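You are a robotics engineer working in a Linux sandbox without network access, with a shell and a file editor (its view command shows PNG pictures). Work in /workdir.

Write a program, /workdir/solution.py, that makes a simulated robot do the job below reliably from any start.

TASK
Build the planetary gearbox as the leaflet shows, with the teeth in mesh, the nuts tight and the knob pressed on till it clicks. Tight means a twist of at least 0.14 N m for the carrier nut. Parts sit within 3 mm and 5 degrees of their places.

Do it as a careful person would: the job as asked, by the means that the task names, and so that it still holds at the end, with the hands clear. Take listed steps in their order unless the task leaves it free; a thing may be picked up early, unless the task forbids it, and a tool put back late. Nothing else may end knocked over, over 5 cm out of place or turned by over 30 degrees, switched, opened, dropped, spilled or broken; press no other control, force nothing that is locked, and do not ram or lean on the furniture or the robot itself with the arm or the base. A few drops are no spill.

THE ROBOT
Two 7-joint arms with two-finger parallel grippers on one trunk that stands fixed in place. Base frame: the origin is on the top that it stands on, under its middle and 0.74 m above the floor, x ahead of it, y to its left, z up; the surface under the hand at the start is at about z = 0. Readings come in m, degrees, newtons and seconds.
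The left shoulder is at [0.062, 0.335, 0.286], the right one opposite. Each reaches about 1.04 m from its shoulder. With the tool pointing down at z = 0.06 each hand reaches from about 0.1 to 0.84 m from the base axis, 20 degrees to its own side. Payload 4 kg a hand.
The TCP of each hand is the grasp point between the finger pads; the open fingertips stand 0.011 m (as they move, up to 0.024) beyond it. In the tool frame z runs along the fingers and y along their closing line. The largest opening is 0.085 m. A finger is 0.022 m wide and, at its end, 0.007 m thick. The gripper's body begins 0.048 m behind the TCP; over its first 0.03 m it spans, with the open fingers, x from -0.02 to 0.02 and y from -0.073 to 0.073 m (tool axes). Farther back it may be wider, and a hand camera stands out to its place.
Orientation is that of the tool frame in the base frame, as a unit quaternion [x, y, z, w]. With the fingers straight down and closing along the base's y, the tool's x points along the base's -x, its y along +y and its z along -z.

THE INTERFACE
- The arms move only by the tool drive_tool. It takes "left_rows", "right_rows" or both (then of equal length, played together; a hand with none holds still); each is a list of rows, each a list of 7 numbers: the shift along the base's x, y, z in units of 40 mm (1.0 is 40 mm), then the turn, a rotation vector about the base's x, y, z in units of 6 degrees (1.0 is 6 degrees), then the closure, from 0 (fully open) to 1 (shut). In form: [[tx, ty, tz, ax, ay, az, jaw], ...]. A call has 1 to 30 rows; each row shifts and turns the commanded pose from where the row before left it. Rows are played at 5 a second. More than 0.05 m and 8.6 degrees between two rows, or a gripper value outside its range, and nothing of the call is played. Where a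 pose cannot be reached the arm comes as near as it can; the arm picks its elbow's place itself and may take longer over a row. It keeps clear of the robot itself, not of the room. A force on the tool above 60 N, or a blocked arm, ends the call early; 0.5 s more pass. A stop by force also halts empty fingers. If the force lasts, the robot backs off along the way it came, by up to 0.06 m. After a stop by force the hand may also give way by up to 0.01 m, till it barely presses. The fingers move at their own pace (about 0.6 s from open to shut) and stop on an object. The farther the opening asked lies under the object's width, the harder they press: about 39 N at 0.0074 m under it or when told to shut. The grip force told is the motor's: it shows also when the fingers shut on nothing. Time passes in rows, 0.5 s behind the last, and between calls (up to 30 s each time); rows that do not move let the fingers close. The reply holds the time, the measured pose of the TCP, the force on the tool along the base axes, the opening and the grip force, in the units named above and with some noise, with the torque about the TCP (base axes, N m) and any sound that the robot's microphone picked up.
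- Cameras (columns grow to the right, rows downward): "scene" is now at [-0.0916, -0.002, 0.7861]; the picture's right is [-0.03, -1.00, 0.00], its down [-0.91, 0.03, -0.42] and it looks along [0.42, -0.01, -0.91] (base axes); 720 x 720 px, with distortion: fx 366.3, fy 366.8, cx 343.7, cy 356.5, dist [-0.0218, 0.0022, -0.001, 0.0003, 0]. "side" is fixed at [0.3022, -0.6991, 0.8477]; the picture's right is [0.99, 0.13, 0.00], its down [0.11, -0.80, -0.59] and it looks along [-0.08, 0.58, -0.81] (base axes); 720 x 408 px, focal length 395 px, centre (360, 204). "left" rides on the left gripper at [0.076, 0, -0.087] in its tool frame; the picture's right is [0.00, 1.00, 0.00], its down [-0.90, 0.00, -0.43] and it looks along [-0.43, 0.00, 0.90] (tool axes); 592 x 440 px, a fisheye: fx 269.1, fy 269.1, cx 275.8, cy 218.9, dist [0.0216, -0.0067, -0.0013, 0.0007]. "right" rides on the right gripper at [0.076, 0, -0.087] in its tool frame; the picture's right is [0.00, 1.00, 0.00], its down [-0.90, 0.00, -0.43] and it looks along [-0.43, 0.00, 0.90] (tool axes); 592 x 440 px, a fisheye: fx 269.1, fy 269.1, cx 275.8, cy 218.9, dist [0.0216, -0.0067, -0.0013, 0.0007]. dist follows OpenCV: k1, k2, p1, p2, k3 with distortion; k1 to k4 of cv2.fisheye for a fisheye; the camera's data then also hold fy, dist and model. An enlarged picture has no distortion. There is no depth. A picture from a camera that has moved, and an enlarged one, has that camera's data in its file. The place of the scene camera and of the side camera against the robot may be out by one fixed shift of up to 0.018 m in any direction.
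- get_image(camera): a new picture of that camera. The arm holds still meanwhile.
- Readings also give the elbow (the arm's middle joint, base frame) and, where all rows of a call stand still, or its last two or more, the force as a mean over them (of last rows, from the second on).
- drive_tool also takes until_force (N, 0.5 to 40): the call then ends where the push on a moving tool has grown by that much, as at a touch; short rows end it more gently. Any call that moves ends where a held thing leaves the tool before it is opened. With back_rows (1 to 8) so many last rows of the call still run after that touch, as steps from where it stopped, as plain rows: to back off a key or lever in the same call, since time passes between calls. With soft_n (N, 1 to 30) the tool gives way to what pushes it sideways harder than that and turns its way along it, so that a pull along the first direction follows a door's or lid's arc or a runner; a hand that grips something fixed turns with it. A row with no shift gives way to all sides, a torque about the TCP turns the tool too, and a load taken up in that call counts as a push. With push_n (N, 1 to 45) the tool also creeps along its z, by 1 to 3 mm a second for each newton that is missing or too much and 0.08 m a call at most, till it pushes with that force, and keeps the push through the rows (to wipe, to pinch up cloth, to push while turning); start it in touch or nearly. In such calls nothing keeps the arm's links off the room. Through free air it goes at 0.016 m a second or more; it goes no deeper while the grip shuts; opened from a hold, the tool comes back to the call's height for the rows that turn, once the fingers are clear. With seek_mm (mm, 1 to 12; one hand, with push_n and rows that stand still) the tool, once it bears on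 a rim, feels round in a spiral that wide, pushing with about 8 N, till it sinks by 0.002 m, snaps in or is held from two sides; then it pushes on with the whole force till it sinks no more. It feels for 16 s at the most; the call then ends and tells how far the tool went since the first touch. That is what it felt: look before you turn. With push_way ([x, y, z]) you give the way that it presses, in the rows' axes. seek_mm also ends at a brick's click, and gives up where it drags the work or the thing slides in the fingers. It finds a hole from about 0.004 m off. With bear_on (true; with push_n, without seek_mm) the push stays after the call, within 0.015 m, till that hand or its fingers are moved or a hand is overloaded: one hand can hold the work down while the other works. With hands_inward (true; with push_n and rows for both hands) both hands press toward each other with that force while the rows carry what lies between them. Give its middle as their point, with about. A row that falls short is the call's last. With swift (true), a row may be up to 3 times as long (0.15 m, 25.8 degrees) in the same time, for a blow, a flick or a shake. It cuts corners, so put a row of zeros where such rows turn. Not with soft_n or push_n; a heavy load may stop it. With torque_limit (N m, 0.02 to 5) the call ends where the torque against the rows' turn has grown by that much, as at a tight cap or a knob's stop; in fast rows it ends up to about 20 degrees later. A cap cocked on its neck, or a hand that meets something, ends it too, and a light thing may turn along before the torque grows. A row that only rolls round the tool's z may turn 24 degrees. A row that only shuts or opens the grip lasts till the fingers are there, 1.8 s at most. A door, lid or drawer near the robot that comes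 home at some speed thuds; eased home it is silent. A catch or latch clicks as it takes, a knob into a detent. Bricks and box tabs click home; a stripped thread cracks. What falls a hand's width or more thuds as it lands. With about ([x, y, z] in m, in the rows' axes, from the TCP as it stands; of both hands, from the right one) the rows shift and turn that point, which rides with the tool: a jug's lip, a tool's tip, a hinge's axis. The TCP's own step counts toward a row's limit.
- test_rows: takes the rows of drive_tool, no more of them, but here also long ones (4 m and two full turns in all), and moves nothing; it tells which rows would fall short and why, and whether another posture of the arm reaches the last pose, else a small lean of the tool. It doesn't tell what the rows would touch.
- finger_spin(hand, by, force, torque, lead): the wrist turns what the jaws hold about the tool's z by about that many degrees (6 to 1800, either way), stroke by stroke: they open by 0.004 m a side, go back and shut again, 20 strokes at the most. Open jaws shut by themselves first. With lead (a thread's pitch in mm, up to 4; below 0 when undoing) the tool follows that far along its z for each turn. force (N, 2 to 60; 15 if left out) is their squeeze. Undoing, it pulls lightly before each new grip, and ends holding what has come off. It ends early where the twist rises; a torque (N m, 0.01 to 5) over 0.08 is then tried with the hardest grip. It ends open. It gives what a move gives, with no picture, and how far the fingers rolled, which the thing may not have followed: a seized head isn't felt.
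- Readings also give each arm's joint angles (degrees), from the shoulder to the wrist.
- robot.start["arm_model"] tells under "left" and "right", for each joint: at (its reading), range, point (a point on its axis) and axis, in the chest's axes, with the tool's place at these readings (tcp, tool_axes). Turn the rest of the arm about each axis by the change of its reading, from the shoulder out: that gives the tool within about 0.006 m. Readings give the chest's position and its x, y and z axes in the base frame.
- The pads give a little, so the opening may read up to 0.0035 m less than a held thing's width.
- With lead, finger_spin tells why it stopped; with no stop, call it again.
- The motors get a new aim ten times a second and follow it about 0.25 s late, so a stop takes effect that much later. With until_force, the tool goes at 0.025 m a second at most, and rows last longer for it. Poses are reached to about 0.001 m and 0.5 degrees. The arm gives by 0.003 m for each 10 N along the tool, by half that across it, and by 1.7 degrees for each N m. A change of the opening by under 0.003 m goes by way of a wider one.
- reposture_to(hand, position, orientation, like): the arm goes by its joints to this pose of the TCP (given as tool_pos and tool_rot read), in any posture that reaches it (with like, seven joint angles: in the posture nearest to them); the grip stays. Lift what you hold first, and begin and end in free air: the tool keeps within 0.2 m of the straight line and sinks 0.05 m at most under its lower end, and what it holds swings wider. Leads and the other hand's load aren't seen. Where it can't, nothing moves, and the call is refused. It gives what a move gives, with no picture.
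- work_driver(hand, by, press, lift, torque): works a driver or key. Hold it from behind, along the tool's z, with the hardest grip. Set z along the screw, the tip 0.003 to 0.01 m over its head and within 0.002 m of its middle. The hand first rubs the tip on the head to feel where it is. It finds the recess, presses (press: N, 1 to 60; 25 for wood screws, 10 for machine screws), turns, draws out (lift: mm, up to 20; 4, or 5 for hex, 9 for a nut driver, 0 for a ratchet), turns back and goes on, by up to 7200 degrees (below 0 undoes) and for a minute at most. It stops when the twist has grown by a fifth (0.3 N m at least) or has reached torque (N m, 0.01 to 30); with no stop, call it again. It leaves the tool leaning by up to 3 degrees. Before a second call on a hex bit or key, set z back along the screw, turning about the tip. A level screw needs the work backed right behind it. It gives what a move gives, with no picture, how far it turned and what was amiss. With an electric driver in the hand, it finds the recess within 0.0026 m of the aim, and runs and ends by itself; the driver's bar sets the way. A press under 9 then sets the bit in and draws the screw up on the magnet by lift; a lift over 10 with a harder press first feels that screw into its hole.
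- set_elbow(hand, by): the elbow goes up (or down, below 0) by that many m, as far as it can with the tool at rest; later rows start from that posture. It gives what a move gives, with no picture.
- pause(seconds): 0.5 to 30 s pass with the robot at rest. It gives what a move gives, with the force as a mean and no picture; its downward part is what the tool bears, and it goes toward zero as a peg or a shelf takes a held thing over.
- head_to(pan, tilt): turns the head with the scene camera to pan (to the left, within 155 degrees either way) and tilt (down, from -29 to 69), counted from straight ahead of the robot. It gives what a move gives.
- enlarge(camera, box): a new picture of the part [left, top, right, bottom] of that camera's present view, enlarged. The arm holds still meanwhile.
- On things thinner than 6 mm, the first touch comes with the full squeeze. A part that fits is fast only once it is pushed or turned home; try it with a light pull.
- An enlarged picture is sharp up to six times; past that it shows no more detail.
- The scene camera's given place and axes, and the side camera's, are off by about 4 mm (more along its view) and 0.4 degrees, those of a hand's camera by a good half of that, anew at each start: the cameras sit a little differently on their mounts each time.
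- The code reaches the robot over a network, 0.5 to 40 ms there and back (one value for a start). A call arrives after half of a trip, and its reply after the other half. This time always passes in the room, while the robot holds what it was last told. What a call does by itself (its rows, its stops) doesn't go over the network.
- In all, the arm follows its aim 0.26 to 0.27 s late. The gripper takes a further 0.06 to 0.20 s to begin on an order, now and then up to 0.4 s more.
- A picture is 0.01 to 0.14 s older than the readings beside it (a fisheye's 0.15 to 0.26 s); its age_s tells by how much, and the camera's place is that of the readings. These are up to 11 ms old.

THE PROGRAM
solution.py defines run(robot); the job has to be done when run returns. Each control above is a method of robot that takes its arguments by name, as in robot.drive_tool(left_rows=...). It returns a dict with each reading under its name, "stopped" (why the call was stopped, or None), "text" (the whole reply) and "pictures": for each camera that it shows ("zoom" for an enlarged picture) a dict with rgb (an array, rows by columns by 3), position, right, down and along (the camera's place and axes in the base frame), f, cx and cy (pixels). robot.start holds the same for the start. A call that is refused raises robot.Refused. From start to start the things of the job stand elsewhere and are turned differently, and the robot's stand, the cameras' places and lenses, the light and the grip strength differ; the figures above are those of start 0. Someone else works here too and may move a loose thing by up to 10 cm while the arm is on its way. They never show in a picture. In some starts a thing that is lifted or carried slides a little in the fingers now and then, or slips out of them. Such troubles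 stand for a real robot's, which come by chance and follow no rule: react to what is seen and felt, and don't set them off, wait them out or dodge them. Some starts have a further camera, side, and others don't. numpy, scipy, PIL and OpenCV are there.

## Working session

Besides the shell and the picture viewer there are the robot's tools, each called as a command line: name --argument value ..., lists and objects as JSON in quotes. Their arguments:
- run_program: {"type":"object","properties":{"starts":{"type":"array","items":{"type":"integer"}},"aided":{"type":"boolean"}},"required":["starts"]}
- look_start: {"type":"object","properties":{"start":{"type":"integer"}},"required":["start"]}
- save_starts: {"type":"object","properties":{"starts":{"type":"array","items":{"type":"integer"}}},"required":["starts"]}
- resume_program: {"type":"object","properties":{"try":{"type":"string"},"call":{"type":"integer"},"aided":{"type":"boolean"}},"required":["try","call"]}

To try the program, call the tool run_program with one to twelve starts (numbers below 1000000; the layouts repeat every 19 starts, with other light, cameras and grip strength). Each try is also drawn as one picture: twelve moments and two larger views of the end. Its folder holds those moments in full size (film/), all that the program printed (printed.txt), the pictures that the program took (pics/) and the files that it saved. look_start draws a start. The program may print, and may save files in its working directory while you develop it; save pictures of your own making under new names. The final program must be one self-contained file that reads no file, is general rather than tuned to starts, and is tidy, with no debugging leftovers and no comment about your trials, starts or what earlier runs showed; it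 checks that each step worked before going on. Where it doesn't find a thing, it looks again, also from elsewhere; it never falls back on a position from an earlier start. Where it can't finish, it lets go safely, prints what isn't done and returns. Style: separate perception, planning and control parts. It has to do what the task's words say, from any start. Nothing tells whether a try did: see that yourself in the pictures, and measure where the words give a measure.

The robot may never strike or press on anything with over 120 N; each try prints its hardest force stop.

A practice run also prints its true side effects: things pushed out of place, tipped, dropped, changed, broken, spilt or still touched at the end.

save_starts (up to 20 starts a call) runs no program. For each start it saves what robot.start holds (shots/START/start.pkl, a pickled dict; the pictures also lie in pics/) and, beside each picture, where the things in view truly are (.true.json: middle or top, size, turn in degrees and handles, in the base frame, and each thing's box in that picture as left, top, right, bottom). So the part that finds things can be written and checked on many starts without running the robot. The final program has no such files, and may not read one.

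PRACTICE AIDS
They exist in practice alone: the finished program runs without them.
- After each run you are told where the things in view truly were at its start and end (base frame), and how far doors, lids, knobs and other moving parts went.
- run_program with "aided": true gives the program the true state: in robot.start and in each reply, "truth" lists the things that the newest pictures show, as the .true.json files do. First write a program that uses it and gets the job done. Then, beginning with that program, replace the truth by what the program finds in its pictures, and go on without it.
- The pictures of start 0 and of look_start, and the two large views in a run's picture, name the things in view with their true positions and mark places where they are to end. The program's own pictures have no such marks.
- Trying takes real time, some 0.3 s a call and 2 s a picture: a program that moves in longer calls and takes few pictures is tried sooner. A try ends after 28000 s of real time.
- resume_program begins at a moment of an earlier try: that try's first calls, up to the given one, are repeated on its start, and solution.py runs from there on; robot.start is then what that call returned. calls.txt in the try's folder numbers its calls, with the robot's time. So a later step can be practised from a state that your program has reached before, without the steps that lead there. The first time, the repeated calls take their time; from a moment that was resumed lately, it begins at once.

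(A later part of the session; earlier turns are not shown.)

```bash
cd /workdir && cat src/e_job.py
```

```text
# ======================================================================
# Control: the job
# ======================================================================

SQUEEZE, LOOSEN = 16 * MM, 5 * MM     # openings under and over a part's width
STRADDLE = 12.5 * MM                  # an opening that clears a pin
THREAD_PITCH = 0.8                    # mm
NUT_TORQUE, LEAST_NUT_TORQUE = 0.2, 0.16
ATTEMPTS = 8


class Job:
    """Works through the leaflet, checking each step."""

    def __init__(self, robot):
        self.link = Link(robot)
        self.arms = {side: Arm(self.link, side) for side in ('left', 'right')}
        self.eyes = Eyes(self.link, self.arms)
        self.scene = Scene()
        self.planner = Planner(self.arms, self.scene)
        self.grasp = None             # how a hand holds a part just now
        self.placed = None            # the stance in which a part was left on the next seat

    def run(self):
        try:
            self.retry(self.survey)
            for seat in LEAFLET:
                self.retry(self.build, seat)
        except Setback as setback:
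            print(f'Giving up: {setback}. Not done:', ', '.join(seat.name for seat in LEAFLET[len(self.scene.built):]))
        self.withdraw()

    def retry(self, step, *arguments):
        for attempt in range(1, ATTEMPTS + 1):
            try:
                return step(*arguments)
            except Setback as setback:
                if attempt == ATTEMPTS:
                    raise
                print(f'Trying again: {setback}')

    def withdraw(self):
        """Puts down what is held and takes both hands clear."""
        for step in ([self.put_down] if self.grasp else []) + [partial(self.park, arm) for arm in self.arms.values()]:
            try:
                self.retry(step)
            except Setback as setback:
                print(f'Could not withdraw: {setback}')

    # ---------------------------------------------------------------- getting about

    def travel(self, arm, goal):
        """Takes an arm to a posture, with what it holds."""
        extra = finger_spheres(arm.width)
        if self.grasp and self.grasp.side == arm.side:
            extra = np.vstack([extra, self.grasp.load()])
        self.clear_table(arm)
        trouble = Setback(f'the {arm.side} arm has no free way')
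        for route in islice(self.planner.routes(arm.side, goal, extra), 6):
            start = arm.posture
            try:
                for posture in route:
                    arm.take_posture(posture)
                return
            except Setback as setback:
                trouble = setback
                if abs(arm.posture - start).max() > 3:
                    break
        raise trouble

    def clear_table(self, arm):
        """Lifts a hand that is still down among the parts."""
        held = self.grasp and self.grasp.side == arm.side
        lowest = arm.position + arm.axes @ (self.grasp.hold if held else [0, 0, tip_reach(arm.width)])
        if lowest[2] < HOVER - 0.006:
            arm.rise(arm.position[2] + HOVER - lowest[2])

    def hover(self, stance, foot, height=HOVER):
        """Brings a hand in a stance over a place."""
        arm = self.arms[stance.side]
        self.park(self.planner.other(arm.side))
        postures, reached = arm.kinematics.solve(stance.position(over(foot, height))[None], stance.axes[None])
        try:
            if not reached[0]:
                raise Setback(f'the {arm.side} arm does not reach')
            self.travel(arm, postures[0])
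        except Setback:
            self.planner.avoid(stance, foot)
            raise

    def park(self, arm):
        if not arm.parked:
            self.travel(arm, self.planner.parking(arm.side))
            arm.parked = True

    # ---------------------------------------------------------------- finding things

    def survey(self):
        """Reads the room, and finds the kit with both hands' cameras high over the table."""
        feet = np.array([arm.kinematics.foot for arm in self.arms.values()])
        first = [self.eyes.overview('scene')]
        self.scene.room = read_room(first, feet)
        for arm in self.arms.values():
            self.park(arm)
        overviews = [self.eyes.overview(name) for name in (*self.arms, 'scene')]
        self.scene.room = read_room(first + overviews, feet)
        for overview in overviews[:2]:
            self.scene.update(overview)
        known = [thing for thing in (self.scene.base, self.scene.rack, *self.scene.loose) if thing]
        head = overviews[2]
        head.view.camera.shift += camera_shift(head.view.origin, head.things(self.scene.room), known)
        self.scene.update(self.eyes.overview('scene'))
        self.search(lambda: self.scene.base and not self.scene.missing())
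        if not self.scene.base:
            raise Setback('the base is nowhere to be seen')

    def search(self, found):
        """Looks at the table from other places, till found() holds."""
        for turn in (45, -45, 0, 100, -100):
            for arm in self.arms.values():
                if found():
                    return
                self.park(self.planner.other(arm.side))
                with suppress(Setback):
                    self.travel(arm, self.planner.parking(arm.side, turn))
                    arm.parked = turn == 0
                    self.look_round(arm)

    def look_round(self, arm):
        for name in (arm.side, 'scene'):
            self.scene.update(self.eyes.overview(name))

    def candidates(self, part):
        """The likeliest places of a part, after a new look at the table."""
        def sure():
            return [thing for thing in self.scene.lying(part) if thing.doubt == 0]

        self.scene.update(self.eyes.overview('scene'))
        self.search(sure)
        things = self.scene.lying(part)
        things = [thing for thing in things if level_distance(thing.foot, self.scene.base.foot) < PLATE_HALF] or things
        if not things:
            raise Setback(f'no {part.name} is to be seen')
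        return [thing for thing in things if thing.doubt == min(other.doubt for other in things)]

    def base_view(self, arm):
        corners = self.scene.base.place(outline(PLATE_HALF, PLATE_HALF, 3)[0])
        return self.eyes.close_up(arm, np.column_stack([corners[:, :2], np.zeros(12), np.full(12, PLATE_TOP)]), 0.012)

    def lose_base(self, arm):
        self.scene.base.exact = False
        self.look_round(arm)
        raise Setback('the base is not where it was')

    def measure_base(self, arm):
        """Measures the base from where the hand hovers over it."""
        view, base = self.base_view(arm), self.scene.base
        found = base.exact and locate_base([view], base) or locate_base([view], base, (12, 6, 3, 1.5))
        if not found:
            self.lose_base(arm)
        self.scene.base = found

    def calibrate(self, arm):
        """Learns how a hand's camera sits, from pictures of the base from three sides."""
        base, views = self.scene.base, []
        for stance in self.planner.outlooks(arm.side, base.foot):
            self.hover(stance, base.foot)
            views.append(self.base_view(arm))
        rough = views and locate_base(views[:1], base, (12, 6, 3))
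        found = rough and locate_base(views, rough, (8, 4, 2, 1.5), calibrate=True)
        if not found:
            self.lose_base(arm)
        self.scene.base = found if self.scene.built else turn_to_pins(views, found)
        self.eyes.cameras[arm.side].calibrated = True

    def views_of(self, place, span):
        """Pictures of a place from several sides."""
        options = [self.planner.outlooks(side, place, (-20, 0, 25, 50)) for side in self.arms]
        stances = min(options, key=lambda stances: sum(min(stance.cost, 5) - 8 for stance in stances))
        if not stances:
            raise Setback('neither hand gets a close look')
        arm, views = self.arms[stances[0].side], []
        if not self.eyes.cameras[arm.side].calibrated:
            self.calibrate(arm)
        arm.set_opening(FULL_OPENING)
        for stance in stances:
            self.hover(stance, place)
            views.append(self.eyes.close_up(arm, np.array([[*place[:2], span, height] for height in (0, 0.05)]), 0))
        return views

    # ---------------------------------------------------------------- fetching

    def fetch(self, seat):
        """Gets a part for a seat into a hand that can put it there."""
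        for _ in range(3):
            thing, grasp, awkward = self.planner.fetch(self.candidates(seat.part), seat)
            arm = self.arms[grasp.side]
            if not self.eyes.cameras[arm.side].calibrated:
                self.calibrate(arm)
            self.take(arm, thing, grasp)
            if not awkward:
                return
            self.put_down(seat)
        raise Setback(f'the {seat.part.name} stays awkward to take')

    def examine(self, arm, thing):
        """Measures a part that the hand hovers over."""
        span = 0.014 if thing.kind is BEARING else 0.022
        view = self.eyes.close_up(arm, thing.solids(), span + 0.004)
        found = locate_part(view, thing, span, turn=8 if thing.kind.period else 0)
        if not found:
            thing.doubt += 2
            self.scene.update(self.eyes.overview(arm.side))
            raise Setback(f'the {thing.kind.name} is not where it was')
        thing.foot, thing.yaw, thing.exact, thing.doubt = over(found.foot, thing.foot[2]), found.yaw, True, 0

    def take(self, arm, thing, grasp):
        part = thing.kind
        arm.set_opening(open_width(part))
        self.hover(grasp, thing.foot, max(HOVER, thing.foot[2] + 0.05))
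        self.examine(arm, thing)
        if part.period:
            grasp.facing = nearest(thing.yaw + 90 * grasp.sign, grasp.facing, part.period)
        if not self.planner.rank([grasp], thing.foot, self.scene.solids(but=thing)):
            raise Setback(f'the {part.name} needs another grasp')
        position = grasp.position(thing.foot)
        try:
            arm.move(position + 0.05 * UP, grasp.axes)
            if arm.feel_down(position[2], 8, pace=4 * MM):
                thing.doubt += 1
                raise Setback(f'the fingers met something beside the {part.name}')
            arm.set_opening(part.width - SQUEEZE)
            if not arm.holds(part):
                raise Setback(f'the fingers did not close on the {part.name}')
        except Setback:
            self.planner.avoid(grasp, thing.foot)
            arm.set_opening(open_width(part))
            self.clear_table(arm)
            raise
        self.scene.loose.remove(thing)
        self.grasp = grasp
        with self.holding():
            arm.rise(position[2] + 0.015, pace=5 * MM)
            self.clear_table(arm)

    @contextmanager
    def holding(self):
        """Watches for the loss of the held part."""
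        arm, part = self.arms[self.grasp.side], self.grasp.part
        try:
            yield
        finally:
            if self.grasp and not arm.holds(part):
                self.grasp = None
                raise Setback(f'the {part.name} slipped out of the fingers')

    def let_go(self, arm):
        part, self.grasp = self.grasp.part, None
        arm.set_opening(max(part.width, arm.width) + LOOSEN)

    def put_down(self, seat=None):
        """Sets the held part on a free place, from where it can be taken for a seat."""
        grasp, arm = self.grasp, self.arms[self.grasp.side]
        spots = self.planner.spots(grasp, Thing(grasp.part, arm.position), seat)
        if not spots:
            raise Setback(f'there is no room to put the {grasp.part.name} down')
        _, foot, stance = spots[0]
        with self.holding():
            self.hover(stance, foot)
            position = stance.position(foot)
            arm.move(position + 0.02 * UP)
            arm.feel_down(position[2] - 0.006, 3, pace=1.5 * MM)
        self.let_go(arm)
        self.scene.loose.append(Thing(grasp.part, foot, stance.facing - 90 * stance.sign, True))
        arm.set_opening(open_width(grasp.part))
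        self.clear_table(arm)

    # ---------------------------------------------------------------- fitting

    def build(self, seat):
        """Brings a part to its seat and makes sure that it sits there."""
        if not self.placed:
            self.place(seat)
        thing = self.inspect(seat)
        if seat.part is NUT and seat.holds(thing, self.scene.base, over=9 * MM):
            self.tighten(seat, thing)
            if not seat.holds(self.inspect(seat), self.scene.base):
                raise Setback(f'the {seat.name} is not all the way down')
        elif not seat.holds(thing, self.scene.base):
            self.scene.loose.append(thing)
            self.placed = None
            raise Setback(f'the {seat.name} does not sit right')
        self.scene.built.append(seat)
        self.placed = None

    def place(self, seat):
        """Fetches a part and leaves it on its seat."""
        if not self.grasp:
            self.fetch(seat)
        arm = self.arms[self.grasp.side]
        stances = self.planner.insertions(arm.side, seat, (self.grasp.sign,)) if self.grasp.tilt == 0 else []
        if not stances:
            self.put_down(seat)
            raise Setback(f'the {seat.part.name} needs another grasp')
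        stance = min(stances, key=lambda s: s.cost + np.linalg.norm(rotation_between(arm.axes, s.axes)) / 300)
        with self.holding():
            self.hover(stance, seat.foot(self.scene.base, seat.release))
        with self.holding():
            hold = self.align(arm, seat, stance)
            self.link.clicks = 0
            self.insert(arm, seat, hold)
            if seat.part is KNOB:
                self.press_home(arm, seat, hold)
        self.let_go(arm)
        self.placed = stance

    def align(self, arm, seat, stance):
        """Brings the held part just over its seat. Gives the way from the TCP to its foot."""
        part = seat.part
        self.measure_base(arm)
        expected = Thing(part, arm.position + arm.axes @ stance.hold, heading_of(arm.axes[:, 0]) - 90 * stance.sign, True)
        view = self.eyes.close_up(arm, expected.solids(), 0.008)
        held = locate_part(view, expected, 0.005, hinge=arm.axes[:, 1], slack=(1.5 * MM, 0.7, 0.3), turn=2 if part.period else 0)
        if not held or np.linalg.norm(held.foot - expected.foot) > 4 * MM or held.lean[2, 2] < np.cos(np.radians(3)):
            self.put_down(seat)
            raise Setback(f'the {part.name} sits askew in the fingers')
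        turn = spin(UP, np.float64(nearest(self.scene.base.yaw - held.yaw, 0, part.period) if part.period else 0))
        hold = turn @ (held.foot - arm.position)
        arm.move(seat.foot(self.scene.base, seat.entry + 5 * MM) - hold, turn @ arm.aim_axes)
        return hold

    def insert(self, arm, seat, hold):
        """Lowers the held part onto its seat. Where it is stopped, it gives way to the side and is jiggled."""
        bottom, stops = seat.release - hold[2], []
        while arm.feel_down(bottom, 4) and arm.position[2] > bottom + 1.5 * MM:
            stuck = sum(arm.position[2] > stop - 1.5 * MM for stop in stops)
            if stuck == 5 or len(stops) == 15:
                if arm.position[2] + hold[2] < seat.entry - 2.5 * MM:
                    return
                self.clear_table(arm)
                raise Setback(f'the {seat.part.name} does not go onto its seat')
            stops.append(arm.position[2])
            arm.shift(-2 * MM * UP)
            force = arm.force()
            aside = np.clip(force * GIVE, -MM, MM) * [1, 1, 0]
            if force[2] > 1.5 or stuck:
                arm.jiggle(aside, (0.8 + 0.4 * stuck) * MM, seat.part.twist)
            else:
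                arm.shift(aside)

    def press_home(self, arm, seat, hold):
        """Presses the knob down till it clicks."""
        for force in (10, 20, 35):
            if not self.link.clicks:
                arm.feel_down(seat.height - hold[2] - 0.012, force, pace=1.5 * MM)

    def tighten(self, seat, nut):
        """Runs a nut down its thread, till it has twice been found tight."""
        arm, height, verdicts = self.arms[self.placed.side], min(nut.foot[2], seat.release), 0
        arm.set_opening(open_width(NUT))
        for _ in range(7):
            position = self.placed.position(seat.foot(self.scene.base, max(height, seat.height + 0.5 * MM)))
            arm.move(np.append(position[:2], max(arm.position[2], position[2])))
            if arm.feel_down(position[2], 6):
                raise Setback(f'the fingers met something beside the {seat.name}')
            verdicts += arm.screw(900, THREAD_PITCH, NUT_TORQUE) >= LEAST_NUT_TORQUE
            if verdicts == 2:
                return
            height -= 900 / 360 * THREAD_PITCH * MM
        raise Setback(f'the {seat.name} does not come tight')

    def feel_height(self, arm, seat):
        """The height of the foot of a round part on its seat, by a touch on its top to both sides of the pin."""
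        arm.set_opening(STRADDLE)
        reach = seat.part.paint[:, 3].max() + tip_reach(STRADDLE)
        arm.move(seat.foot(self.scene.base, seat.entry + reach + 4 * MM))
        arm.feel_down(seat.height + reach - 4 * MM, 3)
        height = arm.position[2] - reach
        self.clear_table(arm)
        return height

    def inspect(self, seat):
        """Measures the part that was left on a seat, if need be from several sides."""
        arm = self.arms[self.placed.side]
        if arm.opening < seat.part.width + LOOSEN / 2:
            arm.set_opening(seat.part.width + LOOSEN)
        others = [stance for stance in self.planner.insertions(arm.side, seat)
                  if abs(nearest(stance.facing - self.placed.facing, 0)) > 50]
        for stance in [self.placed] + others[:2]:
            self.hover(stance, seat.foot(self.scene.base, seat.release))
            self.measure_base(arm)
            bulk = [Thing(seat.part, seat.foot(self.scene.base, height), self.scene.base.yaw, True).solids()
                    for height in (seat.height, seat.entry)]
            thing = locate_on_seat(self.eyes.close_up(arm, np.vstack(bulk), 0.01), seat, self.scene.base)
            if thing:
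                self.placed = stance
                if not seat.part.offset and seat.holds(thing, self.scene.base, over=HOVER):
                    thing.foot[2] = self.feel_height(arm, seat)
                return thing
        self.placed = None
        raise Setback(f'the {seat.part.name} is not on its seat')


def run(robot):
    Job(robot).run()
```

```bash
cd /workdir && cat src/c_plan.py
```

```text
# ======================================================================
# Planning: the robot's body and the room
# ======================================================================

UPPER_ARM, FOREARM, WRIST_TO_TCP = 0.4208, 0.3143, 0.3095
FULL_OPENING = 0.085
HOVER = 0.085                         # height at which a part's foot travels
EASY_JOINTS = np.array([(-170, 170), (-115, 115), (-170, 170), (12, 143), (-130, 130), (12, 115), (-155, 155)])
PARKED = np.array([0, -15, 0, 65, 0, 110, 0.0])


def chain(first, last, count):
    return np.linspace(first, last, count, axis=-2)


# Spheres (x, y, z, radius): the head's post in the base frame, the hand in the tool frame.
POST = np.vstack([chain((0, 0, 0, 0.047), (0, 0, 0.04, 0.04), 2),
                  *[chain((-0.11, y, z, 0.018), (0.047, y, z, 0.018), 8) for y in (-0.015, 0.015) for z in (0.075, 0.105)],
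                  chain((0, 0, 0.1, 0.026), (-0.16, 0, 0.8, 0.026), 26), [(-0.14, 0, 0.82, 0.09)]])
HAND = np.array([(0, -0.045, -0.066, 0.028), (0, 0, -0.072, 0.028), (0, 0.045, -0.066, 0.028),
                 (0, 0, -0.105, 0.045), (0, 0, -0.145, 0.046), (0, 0, -0.195, 0.047), (0, 0, -0.25, 0.047),
                 (0.076, 0, -0.095, 0.024), (0.058, -0.025, -0.16, 0.025), (0.058, 0.025, -0.16, 0.025),
                 (-0.052, 0, -0.115, 0.028)])


def tip_reach(opening):
    """How far the fingertips stand beyond the TCP."""
    return 0.011 + 0.05715 * (np.sqrt(1 - (0.643 - (FULL_OPENING - opening) / 0.1143)**2) - 0.766)


def finger_spheres(opening):
    rows = [(x, 3.5, 3.5, 3.7) for x in (-7.5, 0, 7.5)] + [(x, 5, 14, 7) for x in (-5, 5)] + [(0, 9, 30, 13), (0, 20, 50, 21)]
    return np.array([(x * MM, side * (opening / 2 + out * MM), tip_reach(opening) - up * MM, radius * MM)
                     for x, out, up, radius in rows for side in (-1, 1)])


def tool_axes(facing, tilt=0.0):
    """Tool axes with the camera on the side of this heading and the fingers tilted toward it from straight down."""
    facing, tilt = np.broadcast_arrays(np.float64(facing), np.radians(tilt))
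    cos, sin = np.cos(tilt)[..., None], np.sin(tilt)[..., None]
    x, z = unit(facing) * cos + UP * sin, unit(facing) * sin - UP * cos
    return np.stack([x, np.cross(z, x), z], -1)


def carried(spheres, positions, axes):
    """Spheres of the tool frame at each of these poses."""
    centres = positions[:, None] + spheres[:, :3] @ axes.transpose(0, 2, 1)
    return np.concatenate([centres, np.broadcast_to(spheres[:, 3:], (len(positions), len(spheres), 1))], -1)


def gap(moving, fixed):
    """For each set of moving spheres, its least distance to the fixed ones."""
    a, b = moving[..., :3], fixed[:, :3]
    squares = (a * a).sum(-1)[..., None] + (b * b).sum(-1) - 2 * a @ b.T
    return ((np.sqrt(np.maximum(squares, 0)) - fixed[:, 3]).min(-1) - moving[..., 3]).min(-1)


def gap_to_solids(moving, solids):
    """The same, to upright cylinders (x, y, radius, top)."""
    low = moving[(moving[..., 2] - moving[..., 3]) < 0.1]
    if len(low) and len(solids):
        solids = solids[((solids[:, :2] > low[:, :2].min(0) - 0.1) & (solids[:, :2] < low[:, :2].max(0) + 0.1)).all(1)]
    if not len(low) or not len(solids):
        return np.ones(len(moving))
    a, b = moving[..., :2], solids[:, :2]
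    level = np.sqrt(np.maximum((a * a).sum(-1)[..., None] + (b * b).sum(-1) - 2 * a @ b.T, 0)) - solids[:, 2]
    distances = np.hypot(np.maximum(level, 0), np.maximum(moving[..., 2:3] - solids[:, 3], 0))
    return (distances.min(-1) - moving[..., 3]).min(-1)


class Kinematics:
    """One arm's geometry, for many postures at a time."""

    def __init__(self, model, chest):
        points = np.vstack([model['point'], model['tcp']]) + chest
        axes = np.vstack([model['axis'], model['tool_axes']])
        axes /= np.linalg.norm(axes, axis=1, keepdims=True)
        for k, angle in enumerate(model['at']):
            turn = spin(axes[k], -np.float64(angle))
            points[k + 1:] = (points[k + 1:] - points[k]) @ turn.T + points[k]
            axes[k + 1:] = axes[k + 1:] @ turn.T
        self.points, self.axes = points, axes
        self.foot = points[0] * [1, 1, 0]
        self.shoulder = self.foot + UP * points[1, 2]
        self.handed = np.sign(axes[0, 2])
        self.column = chain((*self.foot, 0.049), (*self.shoulder, 0.049), 10)

    def forward(self, postures):
        """The TCP, the tool's axes, and the joints' points and axes."""
        turn = np.tile(np.eye(3), (len(postures), 1, 1))
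        points, axes = [np.tile(self.points[0], (len(postures), 1))], []
        for k in range(7):
            axes.append(turn @ self.axes[k])
            turn = turn @ spin(self.axes[k], postures[:, k])
            points.append(points[-1] + turn @ (self.points[k + 1] - self.points[k]))
        return points[-1], turn @ self.axes[7:].T, np.stack(points[:-1], 1), np.stack(axes, 1)

    def solve(self, positions, axes):
        """Postures with the elbow upright for these poses, and which of them do reach."""
        wrist = positions - WRIST_TO_TCP * axes[..., 2] - self.shoulder
        heading, out = heading_of(wrist), np.hypot(wrist[:, 0], wrist[:, 1])
        elbow = np.arccos(np.clip(((wrist**2).sum(1) - UPPER_ARM**2 - FOREARM**2) / (2 * UPPER_ARM * FOREARM), -0.9, 0.99))
        lift = np.arctan2(out, wrist[:, 2]) - np.arctan2(FOREARM * np.sin(elbow), UPPER_ARM + FOREARM * np.cos(elbow))
        postures = np.zeros((len(positions), 7))
        postures[:, 0] = self.handed * heading
        postures[:, [1, 3, 5]] = np.degrees(np.stack([lift, elbow, np.maximum(np.pi - lift - elbow, 0.5)], 1))
        postures[:, 6] = self.handed * nearest(heading_of(axes[..., 0]) - heading, 0)
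        free = [0, 1, 3, 4, 5, 6]
        for _ in range(14):
            tcp, tool, points, hinges = self.forward(postures)
            error = np.hstack([positions - tcp, 0.3 * np.radians(rotation_between(tool, axes))])
            effect = np.concatenate([np.cross(hinges, tcp[:, None] - points), 0.3 * hinges], 2)[:, free]
            normal = effect @ effect.transpose(0, 2, 1) + 1e-5 * np.eye(6)
            step = np.degrees(np.linalg.solve(normal, effect @ error[..., None])[..., 0])
            postures[:, free] += step * 25 / np.maximum(abs(step).max(1, keepdims=True), 25)
        return nearest(postures, 0), np.linalg.norm(error, axis=1) < 0.3 * MM

    def spheres(self, postures, extra):
        """Those of the upper arm, of the forearm, and of the hand with these further ones."""
        tcp, tool, points, _ = self.forward(postures)

        def link(first, last, radius, count):
            return np.pad(chain(points[:, first], points[:, last], count), ((0, 0), (0, 0), (0, 1)), constant_values=radius)

        return link(1, 3, 0.056, 9), link(3, 5, 0.054, 7), carried(np.vstack([HAND, extra]), tcp, tool)

    def body(self, posture):
        """All spheres of the arm in one posture."""
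        return np.vstack([self.column, *(part[0] for part in self.spheres(posture[None], finger_spheres(0.06)))])


@dataclass
class Room:
    """The table's edges and the walls, as (outward normal, limit), and the leaflet that leans at the far edge."""
    edges: list = field(default_factory=list)
    walls: list = field(default_factory=list)
    leaflet: tuple = None             # the middle of its foot, the way it leans and half its width

    def leaflet_gap(self, points):
        if self.leaflet is None:
            return np.ones(points.shape[:-1])
        middle, back, half = self.leaflet
        slope = np.radians(58)
        face = np.maximum((points - middle) @ (UP * np.cos(slope) - back * np.sin(slope)), points[..., 2] - 0.29)
        return np.hypot(np.maximum(face, 0), np.maximum(abs((points - middle) @ np.cross(UP, back)) - half, 0))

    def open_table(self, points, margin=0.006):
        """Which points lie on the table, away from its edges and from the leaflet."""
        inside = self.leaflet_gap(points * [1, 1, 0]) > margin
        for normal, limit in self.edges:
            inside &= points @ normal < limit - margin
        return inside

    def gaps(self, spheres):
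        """For each set of spheres, its least distance to the walls and to the leaflet."""
        walls = np.min([limit - spheres[..., :3] @ normal for normal, limit in self.walls + [(UP, 10)]], 0)
        return (walls - spheres[..., 3]).min(-1), (self.leaflet_gap(spheres[..., :3]) - spheres[..., 3]).min(-1)


# ======================================================================
# Planning: stances and routes
# ======================================================================

TILTS = (0, 5, -5, 15, -15, 30, -30, -40, 45, 55)
PLAYS = (12 * MM, 5 * MM)             # between a part and the open fingers: ample, and for tight places


@dataclass
class Stance:
    """A pose of the hand in which it holds a part that rests at some place."""
    side: str
    part: Part
    facing: float
    tilt: float = 0.0
    sign: int = 1             # the part's axis lies on the tool's -y side (1) or on its +y side (-1)
    lean: float = None        # that of a tipped part, in the sense of the tilt
    rise: float = 0.0         # how far its lean lifts the place that the fingers take
    play: float = PLAYS[0]
    grip: np.ndarray = None   # the middle of the part's belly in the tool frame
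    cost: float = 0.0

    def __post_init__(self):
        """Tilted fingers take the part near their lower corner."""
        if self.grip is None:
            sine = abs(np.sin(np.radians(self.tilt)))
            shift = np.sign(self.tilt) * (5.5 + 4.5 * sine) * MM
            corner = (11 * MM - abs(shift)) * sine
            if self.rough:
                tips = max(self.drop + self.rise - 6 * MM, 2.5 * MM + corner)
            else:
                tips = max(self.part.tips, self.part.ledge + 1.3 * MM + corner)
            self.grip = [-shift, -self.sign * self.part.offset, tip_reach(self.width)] + (self.drop - tips) * self.axes[2]

    @property
    def rough(self):
        """Whether the part is held by its belly, only to be put down again."""
        return self.lean is not None

    @property
    def width(self):
        return self.part.belly[0] if self.rough else self.part.width

    @property
    def opening(self):
        return min(self.width + self.play, FULL_OPENING)

    @property
    def drop(self):
        return self.part.drop(np.cos(np.radians(self.lean or 0)))

    @property
    def axes(self):
        return tool_axes(self.facing, self.tilt)

    @property
    def hold(self):
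        """The part's footing in the tool frame."""
        return self.grip - self.drop * self.axes[2]

    @property
    def righting(self):
        """The tilt at which the part stands upright."""
        return nearest(self.tilt - (self.lean or 0), np.mean([min(TILTS), max(TILTS)]))

    def turned(self, facing, tilt):
        """Another pose with the same grip."""
        lean = nearest(self.lean + tilt - self.tilt, 0) if self.rough else None
        return replace(self, facing=facing, tilt=tilt, lean=lean, play=PLAYS[0])

    def position(self, footing):
        return footing - self.axes @ self.hold

    def thing(self, footing):
        """The held part."""
        lean = spin(unit(self.facing + 90), -np.float64(self.lean or 0))
        thing = Thing(self.part, np.zeros(3), self.facing - 90 * self.sign, True, lean, unsure=self.rough)
        thing.foot = footing - thing.footing
        return thing

    def load(self):
        """Spheres that stand for the part, in the tool frame."""
        solids = self.thing(np.zeros(3)).solids()[::1 + len(self.part.solids) // 15]
        return np.column_stack([self.hold + solids[:, :3] @ self.axes, solids[:, 2]])


class Planner:
    """Chooses where the hands take and put the parts, and how the arms get there."""

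    def __init__(self, arms, scene):
        self.arms, self.scene = arms, scene
        self.failures = []

    def other(self, side):
        return next(arm for arm in self.arms.values() if arm.side != side)

    def slack(self, side, postures, extra, solids, other_posture):
        """How freely the arm stands in each posture: 1 is ample, 0 and less is too tight."""
        kinematics = self.arms[side].kinematics
        upper, fore, hand = kinematics.spheres(postures, extra)
        arm = np.concatenate([upper[:, 2:], fore, hand], 1)
        own = hand[:, :, None, :3] - upper[:, None, :7, :3]
        own = (np.linalg.norm(own, axis=-1) - hand[:, :, None, 3] - upper[:, None, :7, 3]).min((1, 2))
        robot = np.minimum(gap(arm, np.vstack([POST, self.other(side).kinematics.body(other_posture)])),
                           np.minimum(gap(hand, kinematics.column), own))
        walls, leaflet = self.scene.room.gaps(arm)
        table = (hand[:, :len(HAND), 2] - HAND[:, 3]).min(1)
        joints = np.minimum(postures - EASY_JOINTS[:, 0], EASY_JOINTS[:, 1] - postures).min(1)
        return np.min([np.where(joints < 0, joints / 50, 0.4 + joints / 20), (robot - 0.01) / 0.04, (walls - 0.015) / 0.05,
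                       (leaflet - 0.008) / 0.04, (table - 0.004) / 0.02, (gap_to_solids(hand, solids) - MM) / 0.008,
                       np.ones(len(postures))], 0)

    def rank(self, stances, feet, solids):
        """Those stances of one arm and opening that are free from their foot up to the travelling height, best first."""
        if not stances:
            return []
        side = stances[0].side
        arm, idle = self.arms[side], self.parking(self.other(side).side)
        feet = np.broadcast_to(feet, (len(stances), 3))
        axes = np.array([stance.axes for stance in stances])
        low = np.array([stance.position(foot) for stance, foot in zip(stances, feet)])
        fingers = finger_spheres(stances[0].opening)
        slack, alive = np.ones(len(stances)), np.arange(len(stances))
        for share in (0, 0.15, 0.4, 1):
            positions = low[alive] + share * (HOVER - feet[alive, 2:]) * UP
            postures, reached = arm.kinematics.solve(positions, axes[alive])
            slack[alive] = np.minimum(slack[alive], np.where(reached, self.slack(side, postures, fingers, solids, idle), -1))
            postures, alive = postures[slack[alive] > 0], alive[slack[alive] > 0]
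            if not len(alive):
                return []
        for k, posture in zip(alive, postures):
            again = sum(s == side and np.linalg.norm(p - low[k]) < 0.03 and np.linalg.norm(rotation_between(a, axes[k])) < 25
                        for s, p, a in self.failures)
            stances[k].cost = 1 / (slack[k] + 0.05) + abs(stances[k].tilt) / 30 + abs(posture[6]) / 150 + 6 * again
        return sorted((stances[k] for k in alive), key=lambda stance: stance.cost)

    def avoid(self, stance, foot):
        """Notes a stance that didn't work."""
        self.failures.append((stance.side, stance.position(foot), stance.axes))

    def grasps(self, side, thing, tilts=(0,), play=PLAYS[0]):
        """Free grasps, best first. A tipped part is taken across its lean, with a tilt that helps to right it."""
        part, axis, stances = thing.kind, thing.lean[:, 2], []
        for line in thing.yaw + np.arange(0, 360, part.period) if part.period else heading_of(axis) + np.arange(0, 360, 15):
            slope = -axis @ unit(line)
            for sign in (1, -1) if part.offset else (1,):
                facing = line + 90 * sign
                lean = np.degrees(np.arctan2(-axis @ unit(facing), axis[2])) if thing.tipped else None
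                if abs(slope) < 0.28:
                    stances += [Stance(side, part, facing, tilt, sign, lean, slope * part.offset, play) for tilt in tilts]
        stances = self.rank(stances, thing.footing, self.scene.solids(but=thing))
        for stance in stances if thing.tipped else ():
            tilt = np.clip(stance.righting, min(TILTS), max(TILTS))
            stance.cost += abs(tilt) / 30 + abs(stance.righting - tilt) / 8 + 6 * abs(axis @ stance.axes[:, 1])
        return sorted(stances, key=lambda stance: stance.cost)

    def outlooks(self, side, foot, tilts=(0,)):
        """Stances over a place from which a hand's camera sees it from up to three sides. The first tilt is the best."""
        found = []
        for middle in heading_of(foot - self.arms[side].kinematics.foot) + np.array([-100, 0, 100]):
            stances = [Stance(side, NUT, middle + extra, tilt) for extra in range(-40, 41, 10) for tilt in tilts]
            if free := self.rank(stances, over(foot, HOVER), NOTHING):
                found.append(min(free, key=lambda s: s.cost + abs(s.facing - middle) / 40 + 1.5 * tilts.index(s.tilt)))
        return found

    def insertions(self, side, seat, signs=(1, -1)):
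        base = self.scene.base
        stances = [Stance(side, seat.part, base.yaw + (seat.pin or 0) + line + 90 * sign, 0, sign)
                   for line in seat.lines for sign in (signs if seat.part.offset else (1, -1))]
        return self.rank(stances, seat.foot(base, seat.release), NOTHING)

    def direct(self, thing, seat):
        """Ways to take a part and put it on its seat with one hand, as (cost, grasp)."""
        ways = []
        for side, arm in self.arms.items():
            for grasp in self.grasps(side, thing)[:6]:
                insertions = self.insertions(side, seat, (grasp.sign,))
                if insertions:
                    ways.append((grasp.cost + insertions[0].cost + 1.5 * arm.parked, grasp))
                    if not thing.kind.offset:
                        break
        return ways

    def spots(self, grasp, thing, seat):
        """Free places where the hand, holding a part like this, can put it down for a better grasp: (cost, foot, stance)."""
        part, base, solids = thing.kind, self.scene.base, self.scene.solids(but=thing)
        feet = MAP[::12, ::12].reshape(-1, 3) * [1, 1, 0]
        feet = feet[(level_distance(feet, base.foot) < 0.45) & self.scene.room.open_table(feet, part.radius + 0.06)]
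        spheres = np.column_stack([feet, np.zeros(len(feet))])[:, None]
        space = np.minimum(gap_to_solids(spheres, solids), gap(spheres, POST) - 0.05) - part.radius
        reach = np.array([level_distance(feet, arm.kinematics.foot) for arm in self.arms.values()])
        merit = np.minimum(space, 0.07) - np.maximum(abs(reach - 0.48) - 0.15, 0).sum(0) - 0.03 * level_distance(feet, thing.foot)
        best = np.clip(grasp.righting, min(TILTS), max(TILTS))
        tilts = {best * share for share in ((1, 0.85, 0.6, 0) if grasp.rough else (1,))}
        found = []
        for foot in feet[space > 0.02][np.argsort(-merit[space > 0.02])][:24:3]:
            stances = self.rank([grasp.turned(facing, tilt) for facing in range(0, 360, 20) for tilt in tilts], foot, solids)
            if stances:
                cost, stance = min(((s.cost + abs(s.lean or 0) / 8, s) for s in stances), key=lambda pair: pair[0])
                onward = self.direct(Thing(part, foot, stance.thing(foot).yaw, True), seat) if seat else [(0, None)]
                if onward:
                    found.append((cost + min(cost for cost, _ in onward), foot, stance))
            if len(found) == 3:
                break
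        return sorted(found, key=lambda spot: spot[0])

    def fetch(self, things, seat):
        """The best of these parts to fetch for a seat, its grasp, and whether it has to be put down on the way."""
        ways = [(cost, thing, grasp, False) for thing in things if not thing.tipped for cost, grasp in self.direct(thing, seat)]
        for play, penalty in zip(PLAYS, (6, 10)):
            if min([way[0] for way in ways], default=99) > 2 * penalty - 4:
                grasps = [(grasp, thing) for thing in things for side in self.arms
                          for grasp in self.grasps(side, thing, TILTS, play)[:3]]
                for grasp, thing in sorted(grasps, key=lambda pair: pair[0].cost):
                    if self.spots(grasp, thing, seat):
                        ways.append((grasp.cost + penalty, thing, grasp, True))
                        break
        if not ways:
            raise Setback(f'neither hand can get at the {seat.part.name}')
        return min(ways, key=lambda way: way[0])[1:]

    def parking(self, side, turn=0):
        """A posture high over the table, with the hand's camera looking down."""
        kinematics, room = self.arms[side].kinematics, self.scene.room
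        ahead = heading_of(room.edges[0][0]) if room.edges else 0
        postures = np.tile(PARKED, (9, 1))
        offsets = np.array([0, 15, -15, 30, -30, 45, -45, 60, -60])
        postures[:, 0] = kinematics.handed * nearest(ahead + turn + offsets, 0)
        spheres = np.concatenate(kinematics.spheres(postures, finger_spheres(FULL_OPENING)), 1)
        return postures[np.minimum(np.minimum(room.gaps(spheres)[0], gap(spheres, POST)), 0.07).argmax()]

    def waypoints(self, kinematics, start, goal):
        """Postures that a way may lead through; the first two are its ends."""
        tcp, tool, _, _ = kinematics.forward(np.array([start, goal]))
        nodes = [start, goal, (start + goal) / 2]
        for rise in (0.04, 0.12, 0.25):
            postures, reached = kinematics.solve(tcp + rise * UP, tool)
            nodes += list(postures[reached])
        for lift, elbow, wrist in ((10, 120, 50), (25, 95, 60), (0, 105, 75), (15, 75, 90), (40, 60, 80),
                                   (-8, 135, 53), (-20, 115, 85), PARKED[[1, 3, 5]]):
            nodes += [np.array([node[0], lift, 0, elbow, 0, wrist, node[6]]) for node in nodes[:3]]
        return np.array(nodes)

    def routes(self, side, goal, extra):
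        """Lists of postures that lead the arm freely to the goal by straight moves of its joints, quickest first."""
        kinematics, solids, other = self.arms[side].kinematics, self.scene.solids(), self.other(side).posture
        nodes = self.waypoints(kinematics, self.arms[side].posture, goal)
        slack = self.slack(side, nodes, extra, solids, other)
        enough = min(0.5, slack[:2].min() - 0.1)
        nodes = nodes[slack >= enough]

        @cache
        def free(first, last):
            postures = chain(nodes[first], nodes[last], 4 + int(abs(nodes[last] - nodes[first]).max() / 4))
            tcp = kinematics.forward(postures)[0]
            line = chain(tcp[0], tcp[-1], 20)
            if np.linalg.norm(tcp[:, None] - line, axis=-1).min(1).max() > 0.15 or tcp[:, 2].min() < line[:, 2].min() - 0.04:
                return False
            return self.slack(side, postures, extra, solids, other).min() >= enough

        costs = 30 + abs(nodes[:, None] - nodes).max(-1)
        while (before := dijkstra(costs, indices=1, return_predecessors=True)[1])[0] >= 0:
            path = [0]
            while path[-1] != 1:
                path.append(int(before[path[-1]]))
            legs = list(zip(path, path[1:]))
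            blocked = next((leg for leg in legs if not free(*leg)), None)
            if not blocked:
                yield nodes[path[1:]]
            first, last = blocked or legs[0]
            costs[first, last] = costs[last, first] = 0
```

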